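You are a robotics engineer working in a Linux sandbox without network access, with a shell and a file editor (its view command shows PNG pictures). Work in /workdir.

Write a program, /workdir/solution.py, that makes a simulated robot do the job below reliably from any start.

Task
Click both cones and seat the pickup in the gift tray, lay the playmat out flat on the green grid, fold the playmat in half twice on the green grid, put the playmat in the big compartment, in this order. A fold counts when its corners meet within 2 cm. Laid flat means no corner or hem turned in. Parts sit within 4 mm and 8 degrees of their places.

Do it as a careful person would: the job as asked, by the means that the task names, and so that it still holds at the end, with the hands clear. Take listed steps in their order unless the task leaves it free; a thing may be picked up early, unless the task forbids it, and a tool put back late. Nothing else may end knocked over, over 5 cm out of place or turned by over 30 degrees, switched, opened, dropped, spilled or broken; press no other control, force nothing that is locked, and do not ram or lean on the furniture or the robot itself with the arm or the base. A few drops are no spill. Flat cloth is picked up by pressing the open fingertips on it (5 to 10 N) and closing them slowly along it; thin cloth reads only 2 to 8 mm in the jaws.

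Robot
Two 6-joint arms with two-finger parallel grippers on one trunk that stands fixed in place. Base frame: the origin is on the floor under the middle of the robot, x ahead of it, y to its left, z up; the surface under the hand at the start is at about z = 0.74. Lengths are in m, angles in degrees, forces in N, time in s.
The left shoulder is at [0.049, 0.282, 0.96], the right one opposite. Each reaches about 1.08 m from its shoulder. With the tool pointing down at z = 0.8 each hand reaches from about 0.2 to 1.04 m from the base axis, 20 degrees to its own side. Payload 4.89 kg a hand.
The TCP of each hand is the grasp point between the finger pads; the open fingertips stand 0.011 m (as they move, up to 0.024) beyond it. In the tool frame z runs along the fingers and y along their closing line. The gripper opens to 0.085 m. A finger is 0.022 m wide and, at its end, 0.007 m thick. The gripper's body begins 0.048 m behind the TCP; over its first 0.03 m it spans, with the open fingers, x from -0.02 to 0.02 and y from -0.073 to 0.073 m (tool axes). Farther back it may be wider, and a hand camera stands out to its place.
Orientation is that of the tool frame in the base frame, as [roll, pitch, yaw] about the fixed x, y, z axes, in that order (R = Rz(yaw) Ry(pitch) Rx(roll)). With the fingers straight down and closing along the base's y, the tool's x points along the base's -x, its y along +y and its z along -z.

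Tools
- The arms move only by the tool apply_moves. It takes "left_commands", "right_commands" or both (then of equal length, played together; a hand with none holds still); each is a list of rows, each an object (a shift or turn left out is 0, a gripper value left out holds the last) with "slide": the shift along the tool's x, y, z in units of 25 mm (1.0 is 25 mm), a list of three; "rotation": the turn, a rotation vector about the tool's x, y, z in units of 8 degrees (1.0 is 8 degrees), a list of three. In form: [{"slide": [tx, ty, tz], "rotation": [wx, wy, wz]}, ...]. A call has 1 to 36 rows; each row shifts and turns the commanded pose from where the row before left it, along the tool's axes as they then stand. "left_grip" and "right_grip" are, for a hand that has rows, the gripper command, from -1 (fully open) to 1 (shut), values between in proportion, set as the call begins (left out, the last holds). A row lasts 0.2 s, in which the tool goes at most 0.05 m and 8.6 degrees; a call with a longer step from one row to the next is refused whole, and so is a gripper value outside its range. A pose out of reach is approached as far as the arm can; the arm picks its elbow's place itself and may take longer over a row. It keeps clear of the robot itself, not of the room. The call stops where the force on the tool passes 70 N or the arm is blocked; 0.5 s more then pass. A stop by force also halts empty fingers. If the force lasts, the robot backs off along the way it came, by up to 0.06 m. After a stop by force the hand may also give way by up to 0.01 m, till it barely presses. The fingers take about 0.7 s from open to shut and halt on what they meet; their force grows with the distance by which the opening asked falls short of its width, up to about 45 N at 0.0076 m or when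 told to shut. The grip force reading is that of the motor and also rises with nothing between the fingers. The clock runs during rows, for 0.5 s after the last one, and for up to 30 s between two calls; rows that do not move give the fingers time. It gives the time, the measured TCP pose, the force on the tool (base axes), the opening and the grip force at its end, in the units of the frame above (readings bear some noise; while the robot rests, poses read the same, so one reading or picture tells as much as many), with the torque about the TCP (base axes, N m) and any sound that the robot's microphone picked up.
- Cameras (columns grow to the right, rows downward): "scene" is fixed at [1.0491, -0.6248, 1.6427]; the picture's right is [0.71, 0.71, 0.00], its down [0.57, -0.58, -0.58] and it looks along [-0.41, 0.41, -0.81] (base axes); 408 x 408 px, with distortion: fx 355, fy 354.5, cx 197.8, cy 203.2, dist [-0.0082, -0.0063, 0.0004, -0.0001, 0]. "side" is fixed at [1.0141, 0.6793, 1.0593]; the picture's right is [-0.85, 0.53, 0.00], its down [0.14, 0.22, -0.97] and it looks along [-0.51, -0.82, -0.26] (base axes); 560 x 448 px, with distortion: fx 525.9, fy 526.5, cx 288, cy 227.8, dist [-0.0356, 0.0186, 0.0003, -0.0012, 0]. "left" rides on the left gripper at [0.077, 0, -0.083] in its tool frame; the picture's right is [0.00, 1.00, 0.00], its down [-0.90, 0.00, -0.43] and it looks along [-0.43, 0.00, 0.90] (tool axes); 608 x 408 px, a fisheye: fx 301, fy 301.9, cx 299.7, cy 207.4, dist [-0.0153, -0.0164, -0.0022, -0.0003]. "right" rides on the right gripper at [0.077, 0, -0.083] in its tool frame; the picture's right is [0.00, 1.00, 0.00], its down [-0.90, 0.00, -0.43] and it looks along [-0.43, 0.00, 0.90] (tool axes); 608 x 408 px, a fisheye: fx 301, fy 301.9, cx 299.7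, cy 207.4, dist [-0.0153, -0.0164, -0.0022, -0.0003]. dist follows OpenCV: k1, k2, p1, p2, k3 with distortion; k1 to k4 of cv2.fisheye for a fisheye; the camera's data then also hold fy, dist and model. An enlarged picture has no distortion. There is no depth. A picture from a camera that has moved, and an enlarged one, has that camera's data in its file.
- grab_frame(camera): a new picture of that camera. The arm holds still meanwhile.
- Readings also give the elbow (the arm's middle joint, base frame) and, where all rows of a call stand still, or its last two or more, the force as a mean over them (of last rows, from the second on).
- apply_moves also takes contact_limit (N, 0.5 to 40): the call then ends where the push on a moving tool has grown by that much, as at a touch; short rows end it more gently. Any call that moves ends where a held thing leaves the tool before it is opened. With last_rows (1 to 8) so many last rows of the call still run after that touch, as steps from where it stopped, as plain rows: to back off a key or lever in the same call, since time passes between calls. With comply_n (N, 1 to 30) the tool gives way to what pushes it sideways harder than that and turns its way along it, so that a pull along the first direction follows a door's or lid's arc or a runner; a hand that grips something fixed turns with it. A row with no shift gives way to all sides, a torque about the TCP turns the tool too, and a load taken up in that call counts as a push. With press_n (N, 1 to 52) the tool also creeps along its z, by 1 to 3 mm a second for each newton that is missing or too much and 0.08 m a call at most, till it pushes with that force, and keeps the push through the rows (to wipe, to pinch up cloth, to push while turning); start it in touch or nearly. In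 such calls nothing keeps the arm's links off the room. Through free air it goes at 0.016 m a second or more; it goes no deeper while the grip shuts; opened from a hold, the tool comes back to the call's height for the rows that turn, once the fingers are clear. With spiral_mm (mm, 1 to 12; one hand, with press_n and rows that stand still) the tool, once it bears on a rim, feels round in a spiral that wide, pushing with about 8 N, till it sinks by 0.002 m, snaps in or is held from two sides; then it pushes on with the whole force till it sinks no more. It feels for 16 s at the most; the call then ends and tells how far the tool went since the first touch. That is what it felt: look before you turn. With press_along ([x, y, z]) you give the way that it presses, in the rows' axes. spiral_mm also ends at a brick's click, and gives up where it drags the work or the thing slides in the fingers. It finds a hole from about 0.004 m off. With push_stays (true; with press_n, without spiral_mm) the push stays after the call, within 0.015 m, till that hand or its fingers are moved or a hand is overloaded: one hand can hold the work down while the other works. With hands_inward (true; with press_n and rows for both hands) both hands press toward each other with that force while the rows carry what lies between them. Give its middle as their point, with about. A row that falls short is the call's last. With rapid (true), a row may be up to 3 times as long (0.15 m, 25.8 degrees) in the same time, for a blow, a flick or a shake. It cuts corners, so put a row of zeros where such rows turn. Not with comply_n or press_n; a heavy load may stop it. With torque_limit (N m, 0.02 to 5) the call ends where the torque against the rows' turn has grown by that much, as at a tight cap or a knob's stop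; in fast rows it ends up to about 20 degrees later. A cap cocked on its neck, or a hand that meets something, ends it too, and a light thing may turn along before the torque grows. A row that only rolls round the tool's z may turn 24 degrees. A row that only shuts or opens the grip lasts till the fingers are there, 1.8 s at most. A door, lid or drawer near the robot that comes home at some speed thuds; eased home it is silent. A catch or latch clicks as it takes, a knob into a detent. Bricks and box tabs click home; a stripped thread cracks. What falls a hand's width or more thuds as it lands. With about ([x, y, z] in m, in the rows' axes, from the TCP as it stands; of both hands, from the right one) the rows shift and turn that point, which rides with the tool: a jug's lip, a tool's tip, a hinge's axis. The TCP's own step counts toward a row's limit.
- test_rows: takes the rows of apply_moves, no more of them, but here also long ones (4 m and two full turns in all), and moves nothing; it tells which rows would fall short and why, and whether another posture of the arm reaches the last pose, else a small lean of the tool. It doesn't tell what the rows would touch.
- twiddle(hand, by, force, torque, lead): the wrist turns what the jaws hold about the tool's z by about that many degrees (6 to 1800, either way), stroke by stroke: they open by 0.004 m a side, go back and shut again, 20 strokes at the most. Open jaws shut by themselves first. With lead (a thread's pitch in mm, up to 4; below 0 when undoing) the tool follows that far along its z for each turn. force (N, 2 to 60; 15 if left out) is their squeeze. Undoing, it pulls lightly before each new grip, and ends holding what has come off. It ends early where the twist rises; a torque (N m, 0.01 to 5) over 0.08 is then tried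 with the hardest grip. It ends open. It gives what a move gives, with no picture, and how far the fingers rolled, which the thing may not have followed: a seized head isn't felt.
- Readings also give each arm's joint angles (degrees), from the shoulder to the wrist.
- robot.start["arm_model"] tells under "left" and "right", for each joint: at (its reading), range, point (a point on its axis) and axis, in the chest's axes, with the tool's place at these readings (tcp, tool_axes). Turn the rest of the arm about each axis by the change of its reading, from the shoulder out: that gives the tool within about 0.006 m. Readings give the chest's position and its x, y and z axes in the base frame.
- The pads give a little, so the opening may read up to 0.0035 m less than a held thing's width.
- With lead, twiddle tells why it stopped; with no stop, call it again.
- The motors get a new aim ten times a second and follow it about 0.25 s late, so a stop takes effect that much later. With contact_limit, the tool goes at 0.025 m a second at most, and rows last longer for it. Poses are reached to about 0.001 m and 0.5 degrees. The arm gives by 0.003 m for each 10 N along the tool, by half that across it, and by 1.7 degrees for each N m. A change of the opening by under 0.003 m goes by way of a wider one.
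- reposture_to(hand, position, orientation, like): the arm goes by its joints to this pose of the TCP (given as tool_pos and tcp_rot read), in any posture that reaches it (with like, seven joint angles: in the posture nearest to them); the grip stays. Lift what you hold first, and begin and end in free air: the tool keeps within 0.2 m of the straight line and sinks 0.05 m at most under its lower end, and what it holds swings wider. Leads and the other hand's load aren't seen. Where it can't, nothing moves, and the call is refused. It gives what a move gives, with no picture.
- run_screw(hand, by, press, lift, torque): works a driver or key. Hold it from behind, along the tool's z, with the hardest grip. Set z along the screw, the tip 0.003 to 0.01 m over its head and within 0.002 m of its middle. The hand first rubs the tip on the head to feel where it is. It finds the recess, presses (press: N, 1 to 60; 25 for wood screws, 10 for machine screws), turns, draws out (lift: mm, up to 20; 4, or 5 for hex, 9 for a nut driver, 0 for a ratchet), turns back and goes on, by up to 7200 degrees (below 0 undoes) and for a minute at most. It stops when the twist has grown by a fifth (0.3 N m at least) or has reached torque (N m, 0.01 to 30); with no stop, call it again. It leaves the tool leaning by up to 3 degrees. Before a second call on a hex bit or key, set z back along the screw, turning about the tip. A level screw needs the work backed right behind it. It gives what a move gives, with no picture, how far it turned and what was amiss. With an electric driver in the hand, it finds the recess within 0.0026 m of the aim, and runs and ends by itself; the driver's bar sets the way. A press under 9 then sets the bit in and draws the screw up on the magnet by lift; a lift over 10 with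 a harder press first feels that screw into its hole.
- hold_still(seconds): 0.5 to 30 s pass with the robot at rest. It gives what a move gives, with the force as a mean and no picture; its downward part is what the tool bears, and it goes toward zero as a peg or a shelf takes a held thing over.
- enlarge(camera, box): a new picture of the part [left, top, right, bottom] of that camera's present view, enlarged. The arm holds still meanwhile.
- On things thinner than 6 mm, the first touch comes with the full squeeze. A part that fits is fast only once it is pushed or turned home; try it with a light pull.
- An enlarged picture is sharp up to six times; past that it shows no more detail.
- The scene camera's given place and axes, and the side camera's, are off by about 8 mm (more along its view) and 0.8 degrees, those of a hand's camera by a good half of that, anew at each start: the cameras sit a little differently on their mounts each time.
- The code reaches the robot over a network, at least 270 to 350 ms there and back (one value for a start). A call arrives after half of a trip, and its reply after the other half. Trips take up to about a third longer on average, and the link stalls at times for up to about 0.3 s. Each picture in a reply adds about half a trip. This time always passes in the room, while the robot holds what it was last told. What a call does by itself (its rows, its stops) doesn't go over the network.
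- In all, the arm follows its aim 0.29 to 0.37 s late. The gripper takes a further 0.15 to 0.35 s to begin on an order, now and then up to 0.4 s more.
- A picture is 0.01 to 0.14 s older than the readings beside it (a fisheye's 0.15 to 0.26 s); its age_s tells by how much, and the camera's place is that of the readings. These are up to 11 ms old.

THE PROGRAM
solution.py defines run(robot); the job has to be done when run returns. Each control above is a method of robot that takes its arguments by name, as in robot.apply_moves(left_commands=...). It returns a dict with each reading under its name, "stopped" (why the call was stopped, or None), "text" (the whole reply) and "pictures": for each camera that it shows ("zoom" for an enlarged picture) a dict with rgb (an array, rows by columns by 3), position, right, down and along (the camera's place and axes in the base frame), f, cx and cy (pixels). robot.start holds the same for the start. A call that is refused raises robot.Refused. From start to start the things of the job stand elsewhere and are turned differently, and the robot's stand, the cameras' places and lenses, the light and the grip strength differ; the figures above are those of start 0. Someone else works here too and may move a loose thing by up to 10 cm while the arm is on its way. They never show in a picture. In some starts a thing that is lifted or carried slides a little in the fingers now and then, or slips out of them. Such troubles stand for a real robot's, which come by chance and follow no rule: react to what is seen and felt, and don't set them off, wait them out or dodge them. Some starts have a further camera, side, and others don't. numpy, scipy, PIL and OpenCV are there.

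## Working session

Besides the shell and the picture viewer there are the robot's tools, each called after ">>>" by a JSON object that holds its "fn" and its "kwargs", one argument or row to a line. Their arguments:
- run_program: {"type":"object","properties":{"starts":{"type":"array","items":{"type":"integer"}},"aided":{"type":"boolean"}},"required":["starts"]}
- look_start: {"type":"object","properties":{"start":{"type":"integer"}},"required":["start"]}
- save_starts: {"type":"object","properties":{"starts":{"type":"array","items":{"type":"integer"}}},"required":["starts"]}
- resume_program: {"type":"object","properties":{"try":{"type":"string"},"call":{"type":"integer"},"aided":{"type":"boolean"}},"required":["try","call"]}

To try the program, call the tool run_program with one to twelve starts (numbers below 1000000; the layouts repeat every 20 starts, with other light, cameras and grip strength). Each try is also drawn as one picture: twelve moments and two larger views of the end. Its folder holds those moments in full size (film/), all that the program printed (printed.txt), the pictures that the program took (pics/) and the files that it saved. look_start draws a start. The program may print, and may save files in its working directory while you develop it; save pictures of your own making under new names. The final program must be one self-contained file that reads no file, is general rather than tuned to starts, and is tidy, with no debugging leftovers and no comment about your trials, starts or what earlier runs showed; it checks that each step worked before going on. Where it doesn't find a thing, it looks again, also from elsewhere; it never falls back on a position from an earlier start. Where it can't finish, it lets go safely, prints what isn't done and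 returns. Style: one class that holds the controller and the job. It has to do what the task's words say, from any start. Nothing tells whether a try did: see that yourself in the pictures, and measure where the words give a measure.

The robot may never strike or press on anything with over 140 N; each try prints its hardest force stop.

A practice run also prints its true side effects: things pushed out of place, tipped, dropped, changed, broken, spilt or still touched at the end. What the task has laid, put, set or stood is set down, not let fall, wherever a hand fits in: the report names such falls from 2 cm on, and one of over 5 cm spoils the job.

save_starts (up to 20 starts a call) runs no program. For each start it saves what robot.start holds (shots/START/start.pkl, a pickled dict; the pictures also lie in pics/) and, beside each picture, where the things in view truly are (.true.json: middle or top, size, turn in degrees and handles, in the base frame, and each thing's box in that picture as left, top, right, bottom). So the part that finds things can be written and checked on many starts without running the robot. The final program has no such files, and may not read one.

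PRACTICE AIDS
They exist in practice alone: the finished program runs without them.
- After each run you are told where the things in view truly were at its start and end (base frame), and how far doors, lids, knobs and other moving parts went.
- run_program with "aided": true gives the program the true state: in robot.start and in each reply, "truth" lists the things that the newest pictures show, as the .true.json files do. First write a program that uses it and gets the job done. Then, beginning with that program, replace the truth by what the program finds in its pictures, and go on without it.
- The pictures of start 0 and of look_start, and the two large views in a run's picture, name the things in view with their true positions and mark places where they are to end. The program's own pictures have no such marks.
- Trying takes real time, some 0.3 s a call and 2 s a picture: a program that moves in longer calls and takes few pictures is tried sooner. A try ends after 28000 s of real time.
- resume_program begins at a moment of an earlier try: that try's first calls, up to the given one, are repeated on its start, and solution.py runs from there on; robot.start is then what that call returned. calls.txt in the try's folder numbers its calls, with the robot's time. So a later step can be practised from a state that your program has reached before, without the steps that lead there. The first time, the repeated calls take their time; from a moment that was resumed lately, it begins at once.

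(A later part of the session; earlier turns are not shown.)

```bash
cd /workdir; cat src/a_head.py src/b_motion.py
```

```text
"""Packs the road gift set: cones and pickup into the gift tray, then the playmat, laid flat and folded twice.

Hand poses are vectors [x, y, z, yaw, tilt_x, tilt_y]: fingers down, turned by yaw about the vertical and then
tilted by the rotation vector (tilt_x, tilt_y, 0).  At yaw 0 the jaws close along y and the camera looks ahead.
"""
import itertools
import math

import cv2
import numpy as np
from scipy import ndimage
from scipy.optimize import least_squares
from scipy.spatial.transform import Rotation

HANDS = ('left', 'right')
SIDE = {'left': 1, 'right': -1}
TABLE = 0.74
TRAVEL = TABLE + 0.14
OPEN = 0.085

GRID = np.array([0.42, 0.46])
GRID_CELLS = (8, 9)
GRID_MARGIN = 0.01      # From the grid to the table's near edge.
TRAY = np.array([0.24, 0.31])
TRAY_RIM = 0.035
TRAY_WALL = 0.003
INSERT_TOP = TABLE + 0.030
INSERT_Y = -0.1135
INSERT_DEPTH = 0.077
PEG_X = 0.0778
PEG_HEIGHT = 0.011
POCKET = np.array([0.070, 0.036])
POCKET_DEPTH = 0.008
COMPARTMENT = np.array([0.234, 0.227])
COMPARTMENT_Y = 0.038
TRAY_FLOOR = 0.004
SLOTS = (('cone', -PEG_X), ('cone', PEG_X), ('pickup', 0))

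MAT = np.array([0.355, 0.297])
FLAT = np.array([0.361, 0.304])     # How large the mat shows from above: flat, folded once and folded twice.
DOUBLED = np.array([0.298, 0.174])
QUARTERED = np.array([0.149, 0.174])
LAYER = 0.002
MAP_STEP = 0.001

SHUT_TIP = 0.024
PINCH = 0.044           # Opening with which cloth is pinched up.
PINCH_DEPTH = 0.04      # From the hem to the middle of the pinch.
PINCH_INSET = 0.024     # From a corner along the hem to the middle of the pinch.
HEM_PULL = 0.04         # How far a laid hem is brushed outward.
HANG = 0.385            # Height from which the mat hangs free.
EDGE_DRAW = [(0.04, -0.065), (-0.13, -0.065), (-0.12, 0.03), (-0.135, 0.12), (-0.183, 0.23)]
OVERHANG = {2: 0.02, 4: 0.023}      # How far so many layers jut over the table's edge to be clamped.
CLAMP_OFFSET = 0.015    # From the middle of the folded mat's hems toward its corners, where it is carried.

# Hue range (degrees), least saturation and least value of each colour.
COLOURS = {
    'orange': (9, 36, 0.42, 0.22),
    'shaded orange': (2, 36, 0.33, 0.06),
    'yellow': (38, 75, 0.28, 0.28),
    'glaring yellow': (48, 80, 0.14, 0.7),
    'lime': (75, 132, 0.17, 0.15),
    'road': (190, 275, 0.07, 0.18),
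    'pond': (170, 222, 0.25, 0.55),
    'teal': (138, 180, 0.20, 0.18),
    'blue': (195, 235, 0.42, 0.15),
    'bluish': (200, 232, 0.20, 0.30),
}


def ring(radius, z, count=48):
    a = np.linspace(0, 2 * math.pi, count, endpoint=False)
    return np.stack([radius * np.cos(a), radius * np.sin(a), np.full(count, z)], 1)


def block(xs, ys, zs):
    return np.array(list(itertools.product(xs, ys, zs)), float)


# Points whose convex hull is the outline of a thing, in its own frame (origin under its middle).
CONE = np.vstack([ring(0.0129, 0.0005), ring(0.0129, 0.003), ring(0.0035, 0.039)])
CONE_TAPER = 0.31
ROOF = block((-0.0054, 0.0106), (-0.0121, 0.0121), (0.0268,))
BODY = np.vstack([block((-0.0321, 0.0321), (-0.0137, 0.0137), (0.006, 0.013)), block((-0.0319, -0.008), (-0.0129, 0.0129), (0.0215,))])
PICKUP = np.vstack([BODY, ROOF])
SHAPE = {'cone': CONE, 'pickup': PICKUP}
TRAY_BOX = block((-TRAY[0] / 2, TRAY[0] / 2), (-TRAY[1] / 2, TRAY[1] / 2), (0.0, TRAY_RIM))


def toppled(points, turn, tip):
    """A model turned about the vertical, tipped toward its +x and laid on the ground with its middle over the origin."""
    points = Rotation.from_euler('zy', [turn, tip], degrees=True).apply(points)
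    return points - [*(points.min(0) + points.max(0))[:2] / 2, points[:, 2].min()]


FALLEN = {'cone': [toppled(CONE, 0, 104.6)],
          'pickup': [toppled(PICKUP, *way) for way in ((90, 90), (-90, 90), (90, 180), (0, 90), (180, 90))]}


def heading(degrees):
    return np.array([math.cos(math.radians(degrees)), math.sin(math.radians(degrees))])


def bearing(vector):
    return math.degrees(math.atan2(vector[1], vector[0]))


def turned(points, degrees):
    c, s = heading(degrees)
    return np.asarray(points, float) @ np.array([[c, s], [-s, c]])


def wrap(degrees, period=360):
    return (degrees + period / 2) % period - period / 2


def norm(vector):
    return np.linalg.norm(vector, axis=-1)


def cross(a, b):
    return a[..., 0] * b[..., 1] - a[..., 1] * b[..., 0]


def rectangle(frame, size):
    """Corners, counter-clockwise, of a rectangle whose middle and turn are frame = (x, y, yaw)."""
    return frame[:2] + turned(np.array([[-1, -1], [1, -1], [1, 1], [-1, 1]]) * np.asarray(size) / 2, frame[2])


def outside(frame, size, points):
    """How far points lie outside such a rectangle (below 0 inside it)."""
    d = np.abs(turned(np.asarray(points)[..., :2] - frame[:2], -frame[2])) - np.asarray(size) / 2
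    return norm(np.maximum(d, 0)) + np.minimum(d.max(-1), 0)


def spin(yaw):
    return Rotation.from_euler('z', yaw, degrees=True)


def pose(xy, z, yaw=0.0, tilt=(0.0, 0.0)):
    return np.array([xy[0], xy[1], z, yaw, tilt[0], tilt[1]], float)


def attitude(p):
    return Rotation.from_rotvec([p[4], p[5], 0], degrees=True) * Rotation.from_euler('yz', [180, p[3]], degrees=True)


def pose_of(position, turn):
    fingers = turn.apply([0, 0, 1])
    axis = np.cross([0, 0, -1], fingers)
    tilt = axis / max(norm(axis), 1e-9) * math.degrees(math.atan2(norm(axis), -fingers[2]))
    upright = Rotation.from_rotvec(-tilt, degrees=True) * turn
    return np.array([*position, bearing(upright.apply([-1, 0, 0])), *tilt[:2]])


def leaning(p, way, degrees):
    """An upright pose leant about its shut fingertips, so that the fingers point toward a compass direction."""
    x, y = heading(way)
    leant = p + [0, 0, 0, 0, degrees * y, -degrees * x]
    leant[:3] += attitude(p).apply([0, 0, SHUT_TIP]) - attitude(leant).apply([0, 0, SHUT_TIP])
    return leant


def slanted(tip, way, side, lean, splay=0, opening=0):
    """A pose whose jaws close across a hem that faces away from a direction, with the camera on one side (1: left).

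    The fingers point in that direction by lean and toward the other side by splay; tip places the rear fingertip.
    """
    x, y = heading(way)
    upright = attitude(leaning(pose((0, 0), 0, way - 90 * side), way - 90 * side, splay))
    turn = Rotation.from_rotvec(lean * np.array([y, -x, 0]), degrees=True) * upright
    return pose_of(tip - turn.apply([0, -side * opening / 2, tip_length(opening)]), turn)


def tip_length(width):
    """How far the fingertips stand beyond the TCP at this opening."""
    return SHUT_TIP - 0.013 * (max(width - 0.01, 0) / 0.075) ** 2


def gripper_blocks(width):
    """Convex pieces, in the tool frame, that cover the gripper at this opening."""
    tip, half = tip_length(width), width / 2
    pieces = [block((-0.02, 0.02), (-0.03, 0.03), (-0.048, -0.06))]
    for side in (-1, 1):
        pad = np.vstack([block((-0.0115, 0.0115), (half - 0.0005, half + 0.009), (tip + 0.0005,)),
                         block((-0.0115, 0.0115), (half - 0.0005, half + 0.016), (tip - 0.02, tip - 0.04))])
        links = np.vstack([block((-0.018, 0.018), (half, half + 0.02), (tip - 0.036,)),
                           block((-0.012, 0.012), (half + 0.034,), (tip - 0.04,)),
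                           block((-0.018, 0.018), (0.008, 0.045), (-0.06,))])
        pieces += [pad * [1, side, 1], links * [1, side, 1]]
    return pieces


def gripper_balls(p):
    """Middles and radii of balls that cover the gripper, its camera and the wrist at this pose."""
    balls = np.array([(0, 0.02, 0.01, 0.012), (0, -0.02, 0.01, 0.012), (0, 0.038, -0.035, 0.024), (0, -0.038, -0.035, 0.024),
                      (0.08, 0, -0.09, 0.028), (-0.046, 0, -0.115, 0.022),
                      *[(0, 0, -back, 0.043) for back in (0.07, 0.11, 0.15, 0.19, 0.24, 0.27)]])
    return p[:3] + attitude(p).apply(balls[:, :3]), balls[:, 3]


def project(pic, points):
    x, y, z = np.moveaxis((np.asarray(points, float) - pic['position']) @ pic['axes'], -1, 0)
    if pic['dist'] is None:
        scale = 1 / np.maximum(z, 1e-6)
    else:
        r = np.hypot(x, y) + 1e-12
        angle = np.arctan2(r, z)
        scale = np.where(angle < 1.03, angle * np.polyval([*pic['dist'][::-1], 1], angle ** 2), 1e3) / r
    return np.stack([x, y], -1) * scale[..., None] * pic['focus'] + pic['centre']


def on_plane(pic, pixels, z=TABLE):
    """Where the rays of these pixels meet the level plane at height z."""
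    xy = (np.asarray(pixels, float) - pic['centre']) / pic['focus']
    if pic['dist'] is not None:
        bent = angle = norm(xy) + 1e-12
        for _ in range(6):
            angle = bent / np.polyval([*pic['dist'][::-1], 1], angle ** 2)
        xy = xy * (np.tan(np.minimum(angle, 1.5)) / bent)[..., None]
    rays = np.concatenate([xy, np.ones_like(xy[..., :1])], -1) @ pic['axes'].T
    return pic['position'][:2] + rays[..., :2] * ((z - pic['position'][2]) / np.minimum(rays[..., 2], -1e-3))[..., None]


def at_height(xy, z):
    xy = np.asarray(xy, float)
    return np.concatenate([xy[..., :2], np.full(xy.shape[:-1] + (1,), z)], -1)


def lattice(frame, size, step):
    """Table points that cover a rectangle, as an array [along its x, along its y, 2]."""
    u, v = (np.arange(-round(s / step / 2), round(s / step / 2) + 1) * step for s in size)
    return frame[:2] + turned(np.stack(np.meshgrid(u, v, indexing='ij'), -1), frame[2])


def sample(pic, image, points):
    uv = project(pic, points).astype(np.float32)
    return cv2.remap(image.astype(np.float32), uv[..., 0], uv[..., 1], cv2.INTER_LINEAR)


def colour(pic, name):
    low, high, saturation, value = COLOURS[name]
    h, s, v = np.moveaxis(pic['hsv'], -1, 0)
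    return (h > low) & (h < high) & (s > saturation) & (v > value)


def disc(radius):
    return cv2.getStructuringElement(cv2.MORPH_ELLIPSE, (2 * int(radius) + 1,) * 2)


def grown(mask, radius):
    return cv2.dilate(mask.astype(np.uint8), disc(radius)) > 0


def shrunk(mask, radius):
    return cv2.erode(mask.astype(np.uint8), disc(radius)) > 0


def cleaned(mask, radius):
    return grown(shrunk(mask, radius), radius)


def patches(mask, gap, least):
    """The parts of a mask that lie over gap pixels apart and have at least so many pixels, largest first."""
    labels, count = ndimage.label(grown(mask, gap / 2))
    sizes = np.bincount(labels[mask], minlength=count + 1)
    return [mask & (labels == k) for k in np.argsort(-sizes) if k and sizes[k] >= least]


def outline(mask):
    contours, _ = cv2.findContours(mask.astype(np.uint8), cv2.RETR_EXTERNAL, cv2.CHAIN_APPROX_NONE)
    return np.vstack([c[:, 0] for c in contours]).astype(float)


def read(chart, name, points):
    """A chart's mask at these table points."""
    index = np.clip(np.round((points - chart['points'][0, 0]) / MAP_STEP).astype(int), 0, np.array(chart[name].shape) - 1)
    return chart[name][index[..., 0], index[..., 1]]


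def rim_of(chart, mask):
    """The outline of a patch of a chart, counter-clockwise, as table points one map step apart."""
    rim = chart['points'][0, 0] + outline(mask)[:, ::-1] * MAP_STEP
    if cross(rim, np.roll(rim, -1, 0)).sum() < 0:
        rim = rim[::-1]
    rim = ndimage.gaussian_filter1d(rim, 1.5, axis=0, mode='wrap')
    run = np.append(0, np.cumsum(norm(np.diff(rim, axis=0))))
    return np.stack([np.interp(np.arange(0, run[-1], MAP_STEP), run, values) for values in rim.T], 1)


def silhouette(pic, points):
    mask = np.zeros(pic['rgb'].shape[:2], np.uint8)
    pixels = project(pic, points)
    pixels = pixels[np.abs(pixels).max(1) < 2e4]
    if len(pixels) > 2:
        cv2.fillConvexPoly(mask, cv2.convexHull(pixels.round().astype(np.int32)), 1)
    return mask > 0


def fit_outline(pic, shapes, place, turn, free, noise=0.0004):
    """Shifts and turns a model till its convex outlines match those of the masks in shapes = [(mask, points)].

    free lists the degrees of freedom: 0 to 2 shift along, 3 to 5 turn about, the model's own axes.
    Gives the place, the turn and the mean misfit in metres.
    """
    eye, level = pic['position'], place[2]
    ways = ring(1, 0, 72)[:, :2].T
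    seen, clear = [], []
    for mask, _ in shapes:
        pixels = outline(mask)
        extents = on_plane(pic, pixels, level) @ ways
        u, v = pixels[extents.argmax(0)].astype(int).T
        seen.append(extents.max(0))
        clear.append(~pic['hidden'][v, u])
    clear = np.concatenate(clear)

    def moved(values):
        step = np.zeros(6)
        step[list(free)] = values
        return place + turn.apply(step[:3]), turn * Rotation.from_rotvec(step[3:] * 20)

    def misfit(values):
        p, r = moved(values)
        rays = [r.apply(points) + p - eye for _, points in shapes]
        excess = np.concatenate([((eye[:2] + ray[:, :2] * ((level - eye[2]) / ray[:, 2:])) @ ways).max(0) - extent
                                 for ray, extent in zip(rays, seen)]) / noise
        return np.append(np.where(clear, excess, np.minimum(excess, 0)), values * 30)

    values = np.zeros(len(free))
    for loss in ('soft_l1', 'cauchy'):
        values = least_squares(misfit, values, loss=loss, x_scale=0.001, max_nfev=40).x
    errors = np.minimum(np.abs(misfit(values)[:len(clear)]), 15) * noise
    return *moved(values), errors.sum() / clear.sum() if clear.mean() > 0.3 else 1.0


def yaw_of(turn):
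    return bearing(turn.apply([1, 0, 0]))


def require(condition, problem):
    if not condition:
        raise RuntimeError(problem)


class GiftSetPacker:
    """The controller of both arms and their cameras, and the job that they do."""

    def __init__(self, robot):
        self.robot = robot
        self.reading = robot.start
        self.mount = {hand: np.zeros(6) for hand in HANDS}
        self.gain = {hand: np.ones(3) for hand in HANDS}
        self.camera = {}
        chest = np.array(robot.start['chest position'])
        self.base = {hand: chest + robot.start['arm_model'][hand]['point'][0] for hand in HANDS}
        self.aim = {hand: self.measured(hand) for hand in HANDS}
        self.slipped = False
        self.grid = None
        self.tray = None
        self.loose = {}
        self.seated = []
        self.room = None
        self.clutter = None
        self.lays = 0

    # ------------------------------------------------------------------ arms

    def measured(self, hand):
        turn = Rotation.from_euler('xyz', self.reading[hand + '_tcp_rot'], degrees=True)
        now = pose_of(self.reading[hand + '_tool_pos'], turn)
        now[3] = self.easiest_yaw(hand, now) + wrap(now[3] - self.easiest_yaw(hand, now))
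        return now

    def width(self, hand):
        return self.reading[hand + '_gripper_width']

    def wrist(self, hand, p):
        """Where the wrist's middle joint is at this pose, and the level direction of the arm's plane."""
        fingers = attitude(p).apply([0, 0, 1])
        flange = p[:3] - 0.242 * fingers
        span = flange - self.base[hand]
        ahead = np.append(heading(bearing(span) + SIDE[hand] * math.degrees(math.asin(min(0.134 / norm(span[:2]), 1)))), 0)
        link = np.cross(fingers, [-ahead[1], ahead[0], 0])
        return flange - 0.1 * link / norm(link), ahead

    def slack(self, hand, p):
        """How much farther the arm could stretch at this pose (below 0: out of reach)."""
        joint, ahead = self.wrist(hand, p)
        span = joint - self.base[hand]
        return 0.812 - math.hypot(span @ ahead, span[2])

    def easiest_yaw(self, hand, p):
        return bearing(p[:2] - self.base[hand][:2]) + 10 * SIDE[hand]

    def can_turn(self, hand, p):
        return abs(p[3] - self.easiest_yaw(hand, p)) < 160

    def eased(self, hand, p):
        """The pose with the fingers leaning, about their tips, away from the arm's base as far as the reach needs."""
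        for lean in range(0, 41, 2):
            eased = leaning(p, bearing(p[:2] - self.base[hand][:2]), lean)
            if self.slack(hand, eased) > 0.012:
                break
        return eased

    def within_reach(self, hand, p):
        """The pose drawn toward the arm's base as far as the reach needs."""
        p = p.copy()
        while self.slack(hand, p) < 0.01:
            p[:2] += 0.02 * (self.base[hand][:2] - p[:2])
        return p

    def clearance(self, poses):
        """The gap between the two hands and wrists at these poses (hand -> pose)."""
        balls = []
        for hand, p in poses.items():
            middles, radii = gripper_balls(p)
            joint, ahead = self.wrist(hand, p)
            outward = SIDE[hand] * np.array([-ahead[1], ahead[0], 0])
            links = [(joint + middles[-2]) / 2, joint - 0.02 * outward, joint + 0.04 * outward, joint + 0.1 * outward]
            balls.append((np.vstack([middles, links]), np.append(radii, [0.043] * 4)))
        (a, r), (b, s) = balls
        return (norm(a[:, None] - b) - r[:, None] - s).min()

    def margin(self, steps):
        """The least room, in reach and between the hands, over a list of poses (hand -> pose); below 0 they can't be taken."""
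        room = [self.slack(hand, p) if self.can_turn(hand, p) else -1 for step in steps for hand, p in step.items()]
        return min(room + [self.clearance(step) for step in steps if len(step) == 2])

    def rows(self, hand, path):
        """The rows that take a hand from its present aim through these poses."""
        return [{'slide': (attitude(a).inv().apply(b[:3] - a[:3]) / 0.025).tolist(),
                 'rotation': ((attitude(a).inv() * attitude(b)).as_rotvec(degrees=True) / 8).round(9).tolist()}
                for a, b in zip([self.aim[hand], *path], path)]

    def reachable(self, steps):
        """Whether the arms can go through a list of poses (hand -> pose) without meeting the robot itself."""
        commands = {hand + '_commands': self.rows(hand, [step[hand] for step in steps]) for hand in steps[0]}
        return self.margin(steps) > 0 and 'fall short' not in self.robot.test_rows(**commands)['text']

    def send(self, paths, grips=None, **options):
        """Plays one call: paths holds for each hand the poses at which its rows end."""
        for hand, path in paths.items():
            options[hand + '_commands'] = self.rows(hand, path)
            if grips and hand in grips:
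                options[hand + '_grip'] = float(np.clip(1 - 2 * grips[hand] / OPEN, -1, 1))
        self.reading = self.robot.apply_moves(**options)
        arrived = not self.reading['stopped']
        self.slipped = not arrived and 'left the tool' in self.reading['stopped']
        if self.slipped:
            self.log('SLIP', self.reading['stopped'])
            self.reading = dict(self.robot.hold_still(seconds=0.8), stopped=self.reading['stopped'])
        for hand, path in paths.items():
            now = self.measured(hand)
            lost = self.reading['stopped'] or 'press_n' in options or norm(now[:3] - path[-1][:3]) > 0.025
            self.aim[hand] = now if lost else path[-1]
            arrived = arrived and not lost
            if lost and not self.reading['stopped'] and 'press_n' not in options: self.say('SHORT %s' % path[-1].round(3), hand)
        return arrived

    def move(self, routes, speed=0.22, grips=None, settle=0, **options):
        """Takes the hands together through their waypoints (routes: hand -> poses); tells whether they got there."""
        paths = {hand: [] for hand in routes}
        here = {hand: self.aim[hand] for hand in routes}
        for leg in zip(*routes.values()):
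            goal = dict(zip(routes, leg))
            change = [goal[hand] - here[hand] for hand in routes]
            count = max(math.ceil(max(norm(d[:3]) / (0.2 * speed), (abs(d[3]) + norm(d[4:])) / 8.4, 1e-6)) for d in change)
            for hand in routes:
                paths[hand] += list(np.linspace(here[hand], goal[hand], count + 1)[1:])
            here = goal
        paths = {hand: path + path[-1:] * settle for hand, path in paths.items()}
        for first in range(0, len(next(iter(paths.values()))), 36):
            if not self.send({hand: path[first:first + 36] for hand, path in paths.items()}, grips, **options):
                return False
            grips = None
        if settle >= 2:
            self.aim.update({hand: self.measured(hand) for hand in routes})
        return True

    def follow(self, steps, **options):
        """Takes the hands through a list of poses (hand -> pose)."""
        return self.move({hand: [step[hand] for step in steps] for hand in steps[0]}, **options)

    def go(self, hand, *route, grip=None, **options):
        return self.move({hand: route}, grips=None if grip is None else {hand: grip}, **options)

    def home_in(self, hand, goal):
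        """A short, exact move: goes on till the measured place is within half a millimetre of the goal."""
        for _ in range(3):
            self.go(hand, goal, speed=0.06, settle=2)
            if norm(self.measured(hand)[:2] - goal[:2]) < 0.0005:
                break

    def heard(self, sound):
        return any(line.startswith('heard') and sound in line for line in self.reading['text'].splitlines())

    def raised(self, hand, by):
        return self.aim[hand] + [0, 0, by, 0, 0, 0]

    def rest(self, hands, rows=1, grip=None, **options):
        grips = None if grip is None else dict.fromkeys(hands, grip)
        return self.send({hand: [self.aim[hand]] * rows for hand in hands}, grips, **options)

    def route(self, hand, goal, height=TRAVEL):
        """Waypoints to a goal: up to a safe height, across and down."""
        up, over = self.aim[hand].copy(), goal.copy()
        up[2], over[2] = max(up[2], height), max(over[2], height)
        return [up, over, goal]

    def travel(self, goals, height=TRAVEL, **options):
        """Takes hands over all things to their goals (hand -> pose); a lone hand first has the other make way."""
        if len(goals) == 1:
            self.make_way(*next(iter(goals.items())))
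        for _ in range(3):
            if self.move({hand: self.route(hand, goal, height) for hand, goal in goals.items()}, **options) or self.slipped:
                return
        require(False, 'an arm could not get where it had to go')

    def parking(self, hand):
        return pose((0.42, 0.50 * SIDE[hand]), TABLE + 0.28)

    def make_way(self, hand, goal):
        other = 'left' if hand == 'right' else 'right'
        farthest = min(SIDE[hand] * goal[1], SIDE[hand] * self.aim[hand][1])
        if SIDE[hand] * self.aim[other][1] > farthest - 0.36:
            aside = self.parking(other)
            aside[1] = SIDE[other] * max(0.50, 0.38 - farthest)
            self.go(other, *self.route(other, aside))

    def feel_down(self, hand, depth, force=3.0, speed=0.02):
        """Lowers the hand by depth at the most; tells whether it touched something on the way."""
        self.go(hand, self.raised(hand, -depth), speed=speed, contact_limit=force)
        return bool(self.reading['stopped'])

    # --------------------------------------------------------------- cameras

    def mounted(self, pic, mount):
        """The picture with its camera's place corrected by a shift and turn in the camera's own axes."""
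        return dict(pic, position=pic['given_position'] + pic['given_axes'] @ mount[:3],
                    axes=pic['given_axes'] @ Rotation.from_rotvec(mount[3:]).as_matrix())

    def develop(self, hand, raw):
        rgb = np.clip(raw['rgb'] * (self.gain[hand] / 255), 0, 1).astype(np.float32)
        rgb = np.where(raw['rgb'] > 252, rgb.max(-1, keepdims=True), rgb)
        fisheye = raw.get('model') == 'fisheye'
        pic = {'hand': hand, 'rgb': rgb,
               'hsv': cv2.cvtColor(cv2.GaussianBlur(rgb, (0, 0), 0.7), cv2.COLOR_RGB2HSV),
               'given_position': np.array(raw['position'], float),
               'given_axes': Rotation.from_matrix(np.stack([raw['right'], raw['down'], raw['along']], 1)).as_matrix(),
               'focus': np.array([raw['f'], raw.get('fy', raw['f'])]), 'centre': np.array([raw['cx'], raw['cy']]),
               'dist': np.array(raw['dist']) if fisheye else None}
        pic = self.mounted(pic, self.mount[hand])
        pic['hidden'] = self.hidden(hand, pic)
        return pic

    def hidden(self, hand, pic):
        """The pixels in which the gripper, or the edge of the view, may hide something."""
        mask = np.ones(pic['rgb'].shape[:2], bool)
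        mask[2:-2, 2:-2] = False
        if pic['dist'] is not None:
            v, u = np.indices(mask.shape)
            mask[np.hypot(u - pic['centre'][0], v - pic['centre'][1]) > 0.96 * pic['focus'][0]] = True
        now = self.measured(hand)
        for piece in gripper_blocks(self.width(hand)):
            points = np.vstack([piece + (other - piece) * share for other in piece for share in (0, 0.25, 0.5)])
            mask |= silhouette(pic, now[:3] + attitude(now).apply(points))
        return grown(mask, 4)

    def look(self, hand):
        return self.develop(hand, self.robot.grab_frame(camera=hand)['pictures'][hand])

    def zoom(self, hand, point, radius):
        """An enlarged picture of what lies within radius of a point."""
        now, view = self.measured(hand), self.mounted(self.camera[hand], self.mount[hand])
        view.update(position=now[:3] + attitude(now).apply(view['position']), axes=attitude(now).as_matrix() @ view['axes'])
        half = float(np.clip(view['focus'][0] * radius / norm(point - view['position']), 40, 170))
        u, v = np.clip(project(view, point), half, view['size'] - half)
        reply = self.robot.enlarge(camera=hand, box=[int(u - half), int(v - half), int(u + half), int(v + half)])
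        return self.develop(hand, reply['pictures']['zoom'])

    def set_up_cameras(self):
        """Notes how each camera rides on its hand, and sets its colour gains so that the table top comes out grey."""
        table = at_height(lattice(np.array([0.75, 0, 0]), (0.5, 1.6), 0.005), TABLE)
        for hand in HANDS:
            pic = self.develop(hand, self.robot.start['pictures'][hand])
            rgb = sample(pic, pic['rgb'], table)[sample(pic, pic['hidden'], table) == 0]
            white = np.median(rgb[rgb.min(1) >= np.percentile(rgb.min(1), 75)], 0)
            self.gain[hand] = white.min() / white
            back = attitude(self.aim[hand]).inv()
            self.camera[hand] = {'given_position': back.apply(pic['given_position'] - self.aim[hand][:3]),
                                 'given_axes': back.as_matrix() @ pic['given_axes'], 'size': np.array(pic['rgb'].shape[1::-1]),
                                 **{key: pic[key] for key in ('focus', 'centre', 'dist')}}
        return [self.develop(hand, self.robot.start['pictures'][hand]) for hand in HANDS]
```

```bash
cd /workdir; sed -n 1,330p src/f_mat.py
```

```text
    # ---------------------------------------------------- handling the playmat
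    #
    # Two hands share a hem: the direction way points outward from it, and grips gives for each hand its side
    # (1 is to the left of that direction) and its yaw from that direction.

    def fingertips(self, hand):
        now = self.measured(hand)
        return now[:3] + attitude(now).apply([0, 0, SHUT_TIP])

    def above(self, poses, gap):
        """Poses that have the shut fingertips on the table, raised till the fingers' lowest edge is at this height."""
        return {hand: p + [0, 0, gap + 0.011 * math.sin(math.radians(norm(p[4:]))), 0, 0, 0] for hand, p in poses.items()}

    def descend(self, poses, gap, opening):
        """Brings the hands over such poses and down till the fingertips are at this height; tells whether they got there."""
        gap += tip_length(opening) - SHUT_TIP
        routes = {hand: self.route(hand, p, TABLE + 0.1) for hand, p in self.above(poses, gap + 0.029).items()}
        return (self.move(routes, grips=dict.fromkeys(poses, opening), speed=0.18, settle=2)
                and self.follow([self.above(poses, gap)], speed=0.06))

    def lift_off(self, hands, by=0.06, speed=0.12):
        self.move({hand: [self.raised(hand, by)] for hand in hands}, speed=speed)

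    def pinch(self, goals, force=7, opening=PINCH, level=LAYER):
        """Presses the open fingertips on the cloth at these poses (hand -> pose) and shuts them; tells whether all hold it."""
        if not self.descend(goals, level + 0.001, opening):
            self.log('pinch blocked', self.reading['stopped'])
            return False
        self.rest(goals, 2, press_n=force)
        self.rest(goals, grip=0.007, press_n=force)
        self.rest(goals, grip=0)
        self.lift_off(goals, 0.01, 0.05)
        for hand in goals: self.say('pinched', hand)
        return self.holds(goals)

    def holds(self, hands):
        return all(0.0012 < self.width(hand) < 0.025 for hand in hands)

    def release(self, hands, opening=PINCH):
        self.rest(hands, grip=opening)
        self.lift_off(hands, 0.07, 0.15)

    def carry(self, steps, speed, **options):
        """Takes cloth through these poses, and goes on after it has shifted in the jaws; tells whether it got there, still held."""
        for _ in range(3):
            arrived = self.follow(steps, speed=speed, **options)
            if arrived or not self.slipped or not self.holds(steps[0]):
                break
            steps = steps[np.argmin([sum(norm(p[:3] - self.aim[hand][:3]) for hand, p in step.items()) for step in steps]):]
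        return arrived and self.holds(steps[0])

    def abreast(self, grips, middle, way, half, splay=0):
        """Poses with the fingertips on the table, on a line across a direction; with a splay the fingers point inward."""
        return {hand: leaning(pose(middle + side * half * heading(way + 90), TABLE + SHUT_TIP, way + yaw), way - 90 * side, splay)
                for hand, (side, yaw) in grips.items()}

    def lifted(self, poses, height, way=0, shift=0, lean=0):
        """Such poses raised, shifted in a direction with the fingers pointing back by lean, and eased into reach."""
        return {hand: self.eased(hand, leaning(p + np.r_[shift * heading(way), height, 0, 0, 0], way + 180, lean))
                for hand, p in poses.items()}

    def swinging(self, grips, middles, ways, half, height, splay=0):
        """Poses that take hanging cloth from one place and direction to another."""
        count = 2 + int(abs(ways[1] - ways[0]) / 20)
        return [self.lifted(self.abreast(grips, middle, way, half, splay), height)
                for middle, way in zip(np.linspace(*middles, count), np.linspace(*ways, count))]

    def laying(self, ends, way, length, drag):
        """Poses along which cloth that hangs by this length lands foot first and is drawn out flat toward the poses ends."""
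        return [self.lifted(ends, share * length, way, -run * (length + drag))
                for share, run in ((1.1, 1), (0.97, 0.92), (0.7, 0.55), (0.4, 0.23))]

    def press(self, steps):
        """Brings the nearly shut fingertips down along these poses, presses the cloth flat and lifts them off."""
        self.follow(steps, speed=0.07, grips=dict.fromkeys(steps[0], 0.006))
        self.rest(steps[0], 2, press_n=5)
        self.lift_off(steps[0])

    def stroke_choices(self, strokes):
        """Pairs of poses in which the shut fingertips may begin and end two strokes, each (from, to)."""
        strokes = sorted(strokes, key=lambda stroke: -stroke[0][1])
        for splay, order in itertools.product((0, 10, 20, 30), (strokes, strokes[::-1])):
            if order[0][0][1] < order[1][0][1] - 0.06:
                continue
            choices = []
            for hand, stroke, other in zip(HANDS, order, order[::-1]):
                inward, easiest = bearing(other[0] - stroke[0]), self.easiest_yaw(hand, stroke[0])
                yaw = easiest + wrap(inward + 90 - easiest, 180)
                choices.append([[self.eased(hand, leaning(pose(xy, TABLE + SHUT_TIP, yaw + turn), inward, splay)) for xy in stroke]
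                                for turn in (0, math.copysign(180, easiest - yaw))])
            for left, right in itertools.product(*choices):
                steps = [{'left': a, 'right': b} for a, b in zip(left, right)]
                if self.margin(steps) > 0.008:
                    yield steps

    def rub(self, strokes, force, layers=1):
        """Presses the shut fingertips of both hands on the cloth and draws them along two strokes; tells whether they could."""
        choices = itertools.islice(self.stroke_choices(strokes), 16)
        steps = next((steps for steps in choices if self.reachable([self.above(steps[0], 0.03), *steps])), None)
        self.log('rub', np.round(strokes, 3).tolist(), steps and {hand: p[3:].round() for hand, p in steps[0].items()})
        if steps is None:
            return False
        down = self.descend(steps[0], layers * LAYER + 0.002, 0.003)
        if down:
            self.rest(HANDS, 2, press_n=force)
            self.move({hand: [self.aim[hand] + steps[1][hand] - steps[0][hand]] for hand in HANDS}, speed=0.04, press_n=force, settle=1)
            for hand in HANDS: self.say('rubbed', hand)
        self.lift_off(HANDS)
        return down

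    def grip_choices(self, stops, half):
        """The ways for two hands to share a hem, their jaws closing across it, that the wrists can take through stops."""
        for side, left, right in itertools.product((1, -1), *[range(-450, 451, 180)] * 2):
            grips = {'left': (side, left), 'right': (-side, right)}
            if all(self.can_turn(hand, pose(middle + s * half * heading(way + 90), 0, way + turn))
                   for middle, way in stops for hand, (s, turn) in grips.items()):
                yield grips

    def lay_down(self, way):
        """Lays whatever cloth hangs from the hands on the grid, drawn out in this direction, and lets go."""
        self.log('LAY DOWN', self.reading['stopped'], [self.width(hand) for hand in HANDS])
        holding = [hand for hand in HANDS if self.holds([hand])]
        height = max([self.aim[hand][2] - TABLE - SHUT_TIP for hand in holding], default=0)
        if height > 0.03:
            for hand in set(HANDS) - set(holding):
                self.go(hand, *self.route(hand, self.parking(hand)), grip=PINCH)
            middle = np.mean([self.aim[hand][:2] for hand in holding], 0)
            shift = self.grid[:2] + (-0.02, -0.03) + min(height / 2, 0.15) * heading(way) - middle
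            ends = {hand: pose(self.aim[hand][:2] + shift, TABLE + SHUT_TIP, self.aim[hand][3]) for hand in holding}
            self.carry(self.laying(ends, way, height / 1.1, 0) + [self.lifted(ends, 0.012)], 0.15)
        self.release(HANDS)

    # -------------------------------------- getting the playmat onto the grid

    def spot_heap(self, pics):
        """Middle and turn of the heaped mat, and whether all of it was in view; None if it doesn't show."""
        points = lattice(np.array([0.75, 0, 0]), (0.9, 1.6), 0.003)
        spots = at_height(points, TABLE + 0.022)
        sightings = []
        for pic in pics:
            green = colour(pic, 'lime') & (pic['hsv'][..., 1] > 0.25) & ~pic['hidden']
            for patch in patches(cleaned(sample(pic, green, spots) > 0.5, 1), 16, 400)[:1]:
                middle, _, yaw = cv2.minAreaRect(points[patch].astype(np.float32))
                whole = not (sample(pic, ~pic['hidden'], spots) < 1)[grown(patch, 2)].any()
                sightings.append((patch.sum(), np.array([*middle, wrap(yaw, 90)]), whole))
        return max(sightings, key=lambda sighting: sighting[0])[1:] if sightings else None

    def nearer_hand(self, xy):
        return min(HANDS, key=lambda hand: norm(xy[:2] - self.base[hand][:2]))

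    def find_heap(self):
        """Looks for the heaped mat and then at it from straight above; gives its middle and turn."""
        seen = self.search(self.spot_heap)
        for height in (0.24, 0.3, 0.34):
            require(seen, 'the playmat was not found')
            hand = self.nearer_hand(seen[0])
            self.travel({hand: self.within_reach(hand, pose(seen[0][:2] - [0.02, 0], TABLE + height))}, settle=1, grips={hand: OPEN})
            seen = self.spot_heap([self.look(hand)]) or self.search(self.spot_heap)
            if seen and seen[1]:
                break
        require(seen, 'the playmat was not found')
        self.log('heap', seen)
        return seen[0]

    def fetch_mat(self):
        """Takes the heaped mat by a fold on the side that faces the grid, and draws it onto the grid."""
        for _ in range(3):
            heap, hand = self.find_heap() - [0, 0, 3], 'left'
            at, yaw = heap[:2] + turned((0, -0.066), heap[2]), heap[2] + 90
            self.travel({hand: self.eased(hand, pose(at, TABLE + 0.09, yaw))}, TABLE + 0.09, grips={hand: 0.05}, settle=1)
            self.go(hand, self.eased(hand, pose(at, TABLE + 0.045, yaw)), speed=0.1)
            self.rest([hand], grip=0.001)
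            self.say('heap', hand)
            if self.holds([hand]):
                self.tow(hand, heap[2] - 90)
                return
            self.release([hand])

    def tow(self, hand, way):
        """Draws the mat that one hand holds over the grid toward the robot, so that its far end trails out open."""
        x, y = self.grid[:2] - (0, 0.04)
        at, yaw, turn = self.aim[hand][:2], self.aim[hand][3], wrap(180 - way)
        stops = [(at, 0.06, 0), (at + 0.08 * heading(way), 0.08, 0), ((x + 0.14, y + 0.07), 0.08, 0.3), ((x + 0.04, y + 0.01), 0.08, 0.65),
                 ((x - 0.07, y), 0.068, 0.95), ((x - 0.16, y), 0.04, 1), ((x - 0.175, y), 0.02, 1)]
        self.carry([{hand: self.eased(hand, pose(xy, TABLE + SHUT_TIP + height, yaw + share * turn))} for xy, height, share in stops], 0.15)
        self.say('towed', hand)
        self.release([hand], 0.06)

    def retrieve(self):
        """Pinches the mat wherever it lies, lifts it and lays it on the grid."""
        at = self.find_heap()[:2]
        hand = self.nearer_hand(at)
        goal = {hand: self.eased(hand, pose(at, TABLE + SHUT_TIP))}
        self.make_way(hand, goal[hand])
        if self.pinch(goal, level=0.03):
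            self.carry([{hand: self.within_reach(hand, self.raised(hand, 0.3))}], 0.15)
        self.lay_down(180)

    # ------------------------------------------------ laying the playmat flat

    def bed(self, way):
        """Where the middle of the open mat is to lie when its length runs in this direction."""
        return self.grid[:2] + ((-0.025 + 0.015 * (abs(wrap(way)) < 45), -0.035) if abs(wrap(way, 180)) < 45 else (-0.035, -0.04))

    def table_edge(self):
        return self.grid[0] - GRID[0] / 2 - GRID_MARGIN

    def unrolling(self, grips, way, half, length):
        """Poses that lay the hanging mat out in this direction; away from the robot, it is drawn up over the table's edge."""
        last = self.bed(way + 90 * (length < MAT.mean())) + (length / 2 - PINCH_DEPTH - HEM_PULL) * heading(way)
        ends, hang = self.abreast(grips, last, way, half, 14 * (half < 0.085)), length - PINCH_DEPTH - 0.01
        steps = self.laying(ends, way, hang, 0.03)
        if abs(wrap(way)) < 10:
            steps = [self.lifted(ends, hang + rise, way, self.table_edge() - last[0] + run) for rise, run in EDGE_DRAW]
        return steps + [self.lifted(ends, height, way, 0, lean) for height, lean in ((0.032, -25), (0.008, -25), (0.004, 0))]

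    def plan_spread(self, chart):
        """The best way to take the mat near two corners of one hem and lay it out; None if there is none.

        If possible it is laid away from the robot and toward it by turns, so that each hem gets to hang out.
        """
        choices = []
        for flaw, pair in self.mat_hems(chart):
            way = bearing(pair[1]['tip'] - pair[-1]['tip']) - 90
            outs, points = {}, {}
            for side, corner in pair.items():
                outs[side] = way + np.clip(wrap(corner['ways'][side > 0] + 90 * side - way), -35, 35)
                slant = np.clip(side * wrap(corner['ways'][side < 0] - outs[side] - 180), -10, 25)
                inset = PINCH_INSET + PINCH_DEPTH * math.tan(math.radians(slant))
                points[side] = corner['tip'] - PINCH_DEPTH * heading(outs[side]) - side * inset * heading(outs[side] + 90)
            for turn in wrap(np.array([0, 90, -90, 180]) - way):
                cost = flaw + abs(turn) / 200 + 0.8 * (abs(wrap(way + turn - 180 * self.lays)) > 45) + 0.5 * self.lies_askew(chart, turn)
                choices += [(cost, pair, points, outs, way, way + turn)] * int(abs(turn) < 125)
        for flaw, pair, points, outs, way, final in sorted(choices, key=lambda choice: choice[0])[:16]:
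            plans = list(self.spread_choices(points, outs, way, final))
            if plans:
                self.log('spread plan', round(flaw, 2), round(way), round(final), min(plan[0] for plan in plans), {side: p.round(3) for side, p in points.items()})
                return dict(min(plans, key=lambda plan: plan[0])[1], pair=pair)
        return None

    def spread_choices(self, points, outs, way, final):
        """Ranked ways to pinch a hem at two points, across the directions outs, and turn it from one direction to another."""
        middle, half = (points[1] + points[-1]) / 2, min(norm(points[1] - points[-1]) / 2, 0.11)
        start, splay, apart = self.bed(final) - (MAT[0] / 2 + 0.03) * heading(final), 12 * (half < 0.1), max(half, 0.06)
        for grips in self.grip_choices([(middle, way), (start, final), (start + MAT[0] * heading(final), final)], 0.12):
            goals = {hand: leaning(pose(points[side], TABLE + SHUT_TIP, outs[side] + yaw), outs[side] - 90 * side, splay)
                     for hand, (side, yaw) in grips.items()}
            if min(self.margin([{hand: p}]) for hand, p in goals.items()) < 0:
                continue
            cramped = self.clearance(goals) < 0.005
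            leant = leaning(goals['left'], bearing(goals['right'][:2] - goals['left'][:2]), 30) + [0, 0, 0.014, 0, 0, 0]
            lift = [self.lifted(self.abreast(grips, middle - back * heading(way), way, apart, splay), height)
                    for back, height in ((0.01, 0.08), (0.06, 0.24))]
            lift += self.swinging(grips, (middle - 0.1 * heading(way), start), (way, final), apart, HANG, splay)[1:]
            margin = self.margin(lift + self.unrolling(grips, final, 0.12, MAT[0]) + [dict(goals, left=leant)] * int(cramped))
            if margin > 0:
                yield ((cramped, -round(min(margin, 0.011), 3), sum(abs(p[3]) for p in goals.values())),
                       {'goals': goals, 'leant': leant if cramped else None, 'grips': grips, 'lift': lift, 'start': start, 'way': final})

    def open_hem(self, pair, inset):
        """Draws two corners apart, pressing this far from their tips, so that the pleats in the hem between them come out."""
        line = pair[1]['tip'] - pair[-1]['tip']
        along, short = line / norm(line), MAT[1] + 0.008 - norm(line)
        aside = np.clip((self.bed(0) - (pair[1]['tip'] + pair[-1]['tip']) / 2) @ along, -short / 2, short / 2)
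        strokes = []
        for side, corner in pair.items():
            at = corner['tip'] + inset * heading(corner['ways'][0] + wrap(corner['ways'][1] - corner['ways'][0]) / 2)
            strokes.append((at, at + (aside + side * short / 2) * along + 0.012 * turned(along, -90)))
        return self.rub(strokes, 4)

    def spread(self, plan):
        """Takes the mat near two corners, lets it hang, draws the hem taut and lays the mat out."""
        goals, grips, way = plan['goals'], plan['grips'], plan['way']
        if plan['leant'] is None:
            held = self.pinch(goals)
        else:
            self.make_way('left', goals['left'])
            held = self.pinch({'left': goals['left']}) and self.go('left', plan['leant'], speed=0.08) and self.pinch({'right': goals['right']})
        if not (held and self.carry(plan['lift'], 0.18, settle=2)):
            return self.lay_down(way)
        self.follow([self.lifted(self.abreast(grips, plan['start'], way, 0.165), HANG)], contact_limit=2.5)
        half = norm(self.fingertips('left') - self.fingertips('right')) / 2 - 0.002
        self.log('stretched', round(half, 3))
        steps = self.unrolling(grips, way, half, MAT[0] if half < MAT.mean() / 2 - PINCH_INSET else MAT[1])
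        if not (self.holds(HANDS) and self.carry(steps[:2], 0.15, settle=2) and self.carry(steps[2:-2], 0.15, settle=2) and self.carry(steps[-2:], 0.06)):
            return self.lay_down(way)
        self.rest(HANDS, 2, press_n=5)
        for opening in (0.025, PINCH + 0.008):
            self.rest(HANDS, grip=opening, press_n=5)
        pulls = {hand: HEM_PULL * heading(way) + 0.004 * side * heading(way + 90) for hand, (side, _) in grips.items()}
        self.move({hand: [self.aim[hand] + np.r_[pulls[hand], 0, 0, 0, 0]] for hand in HANDS}, speed=0.06, press_n=4)
        return self.lift_off(HANDS, 0.07)

    def tauten(self, chart):
        """Draws the ends of a hem, or of a diagonal, apart if they lie too near each other; tells whether it did."""
        tips, ideal = self.four_tips(chart), rectangle(np.zeros(3), MAT)
        short, first, second = max((norm(ideal[a] - ideal[b]) - norm(tips[a] - tips[b]) - 0.006 * (b - a == 2), a, b)
                                   for a, b in itertools.combinations(range(4), 2))
        skew = norm(tips[0] - tips[2]) - norm(tips[1] - tips[3])
        self.log('tauten', round(short, 3), first, second, round(skew, 3))
        if short < 0.017:
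            if abs(skew) < 0.009:
                return False
            first, second = (1, 3) if skew > 0 else (0, 2)
        middle = tips.mean(0)
        ideal = middle + turned(ideal * 1.01, bearing([(ideal * (tips - middle)).sum(), cross(ideal, tips - middle).sum()]))
        strokes = []
        for k, other in ((first, second), (second, first)):
            along, inward = (tips[k] - tips[other]) / norm(tips[k] - tips[other]), (middle - tips[k]) / norm(middle - tips[k])
            at = tips[k] + 0.028 * inward
            strokes.append((at, at + (max((ideal[k] - tips[k]) @ along, 0) + 0.003) * along))
        return self.rub(strokes, 3)

    def smooth(self, chart):
        """Brushes corners that stand up outward and presses them down; tells whether there were any."""
        tips = self.four_tips(chart)
        blunt = tips[read(chart, 'border', tips) < 0.053]
        for tip in blunt:
            out, options = bearing(tip - tips.mean(0)), []
            for hand, yaw in itertools.product(HANDS, wrap(out + 90, 180) + np.array([0, -180, 180])):
                steps = [self.lifted({hand: pose(tip, TABLE + SHUT_TIP, yaw)}, height, out, shift)
                         for shift, height in ((-0.042, 0.04), (-0.042, 0.01), (-0.015, 0.0055), (0.004, 0.003))]
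                options.append(((self.margin(steps) < 0, norm(steps[-1][hand][4:]), norm(tip - self.base[hand][:2]) + abs(yaw) / 1000), steps))
            steps = min(options, key=lambda option: option[0])[1]
            self.log('smooth', tip.round(3))
            self.travel(steps[0], TABLE + 0.1, grips=dict.fromkeys(steps[0], 0.006))
            self.press(steps[1:])
        return len(blunt) > 0
```

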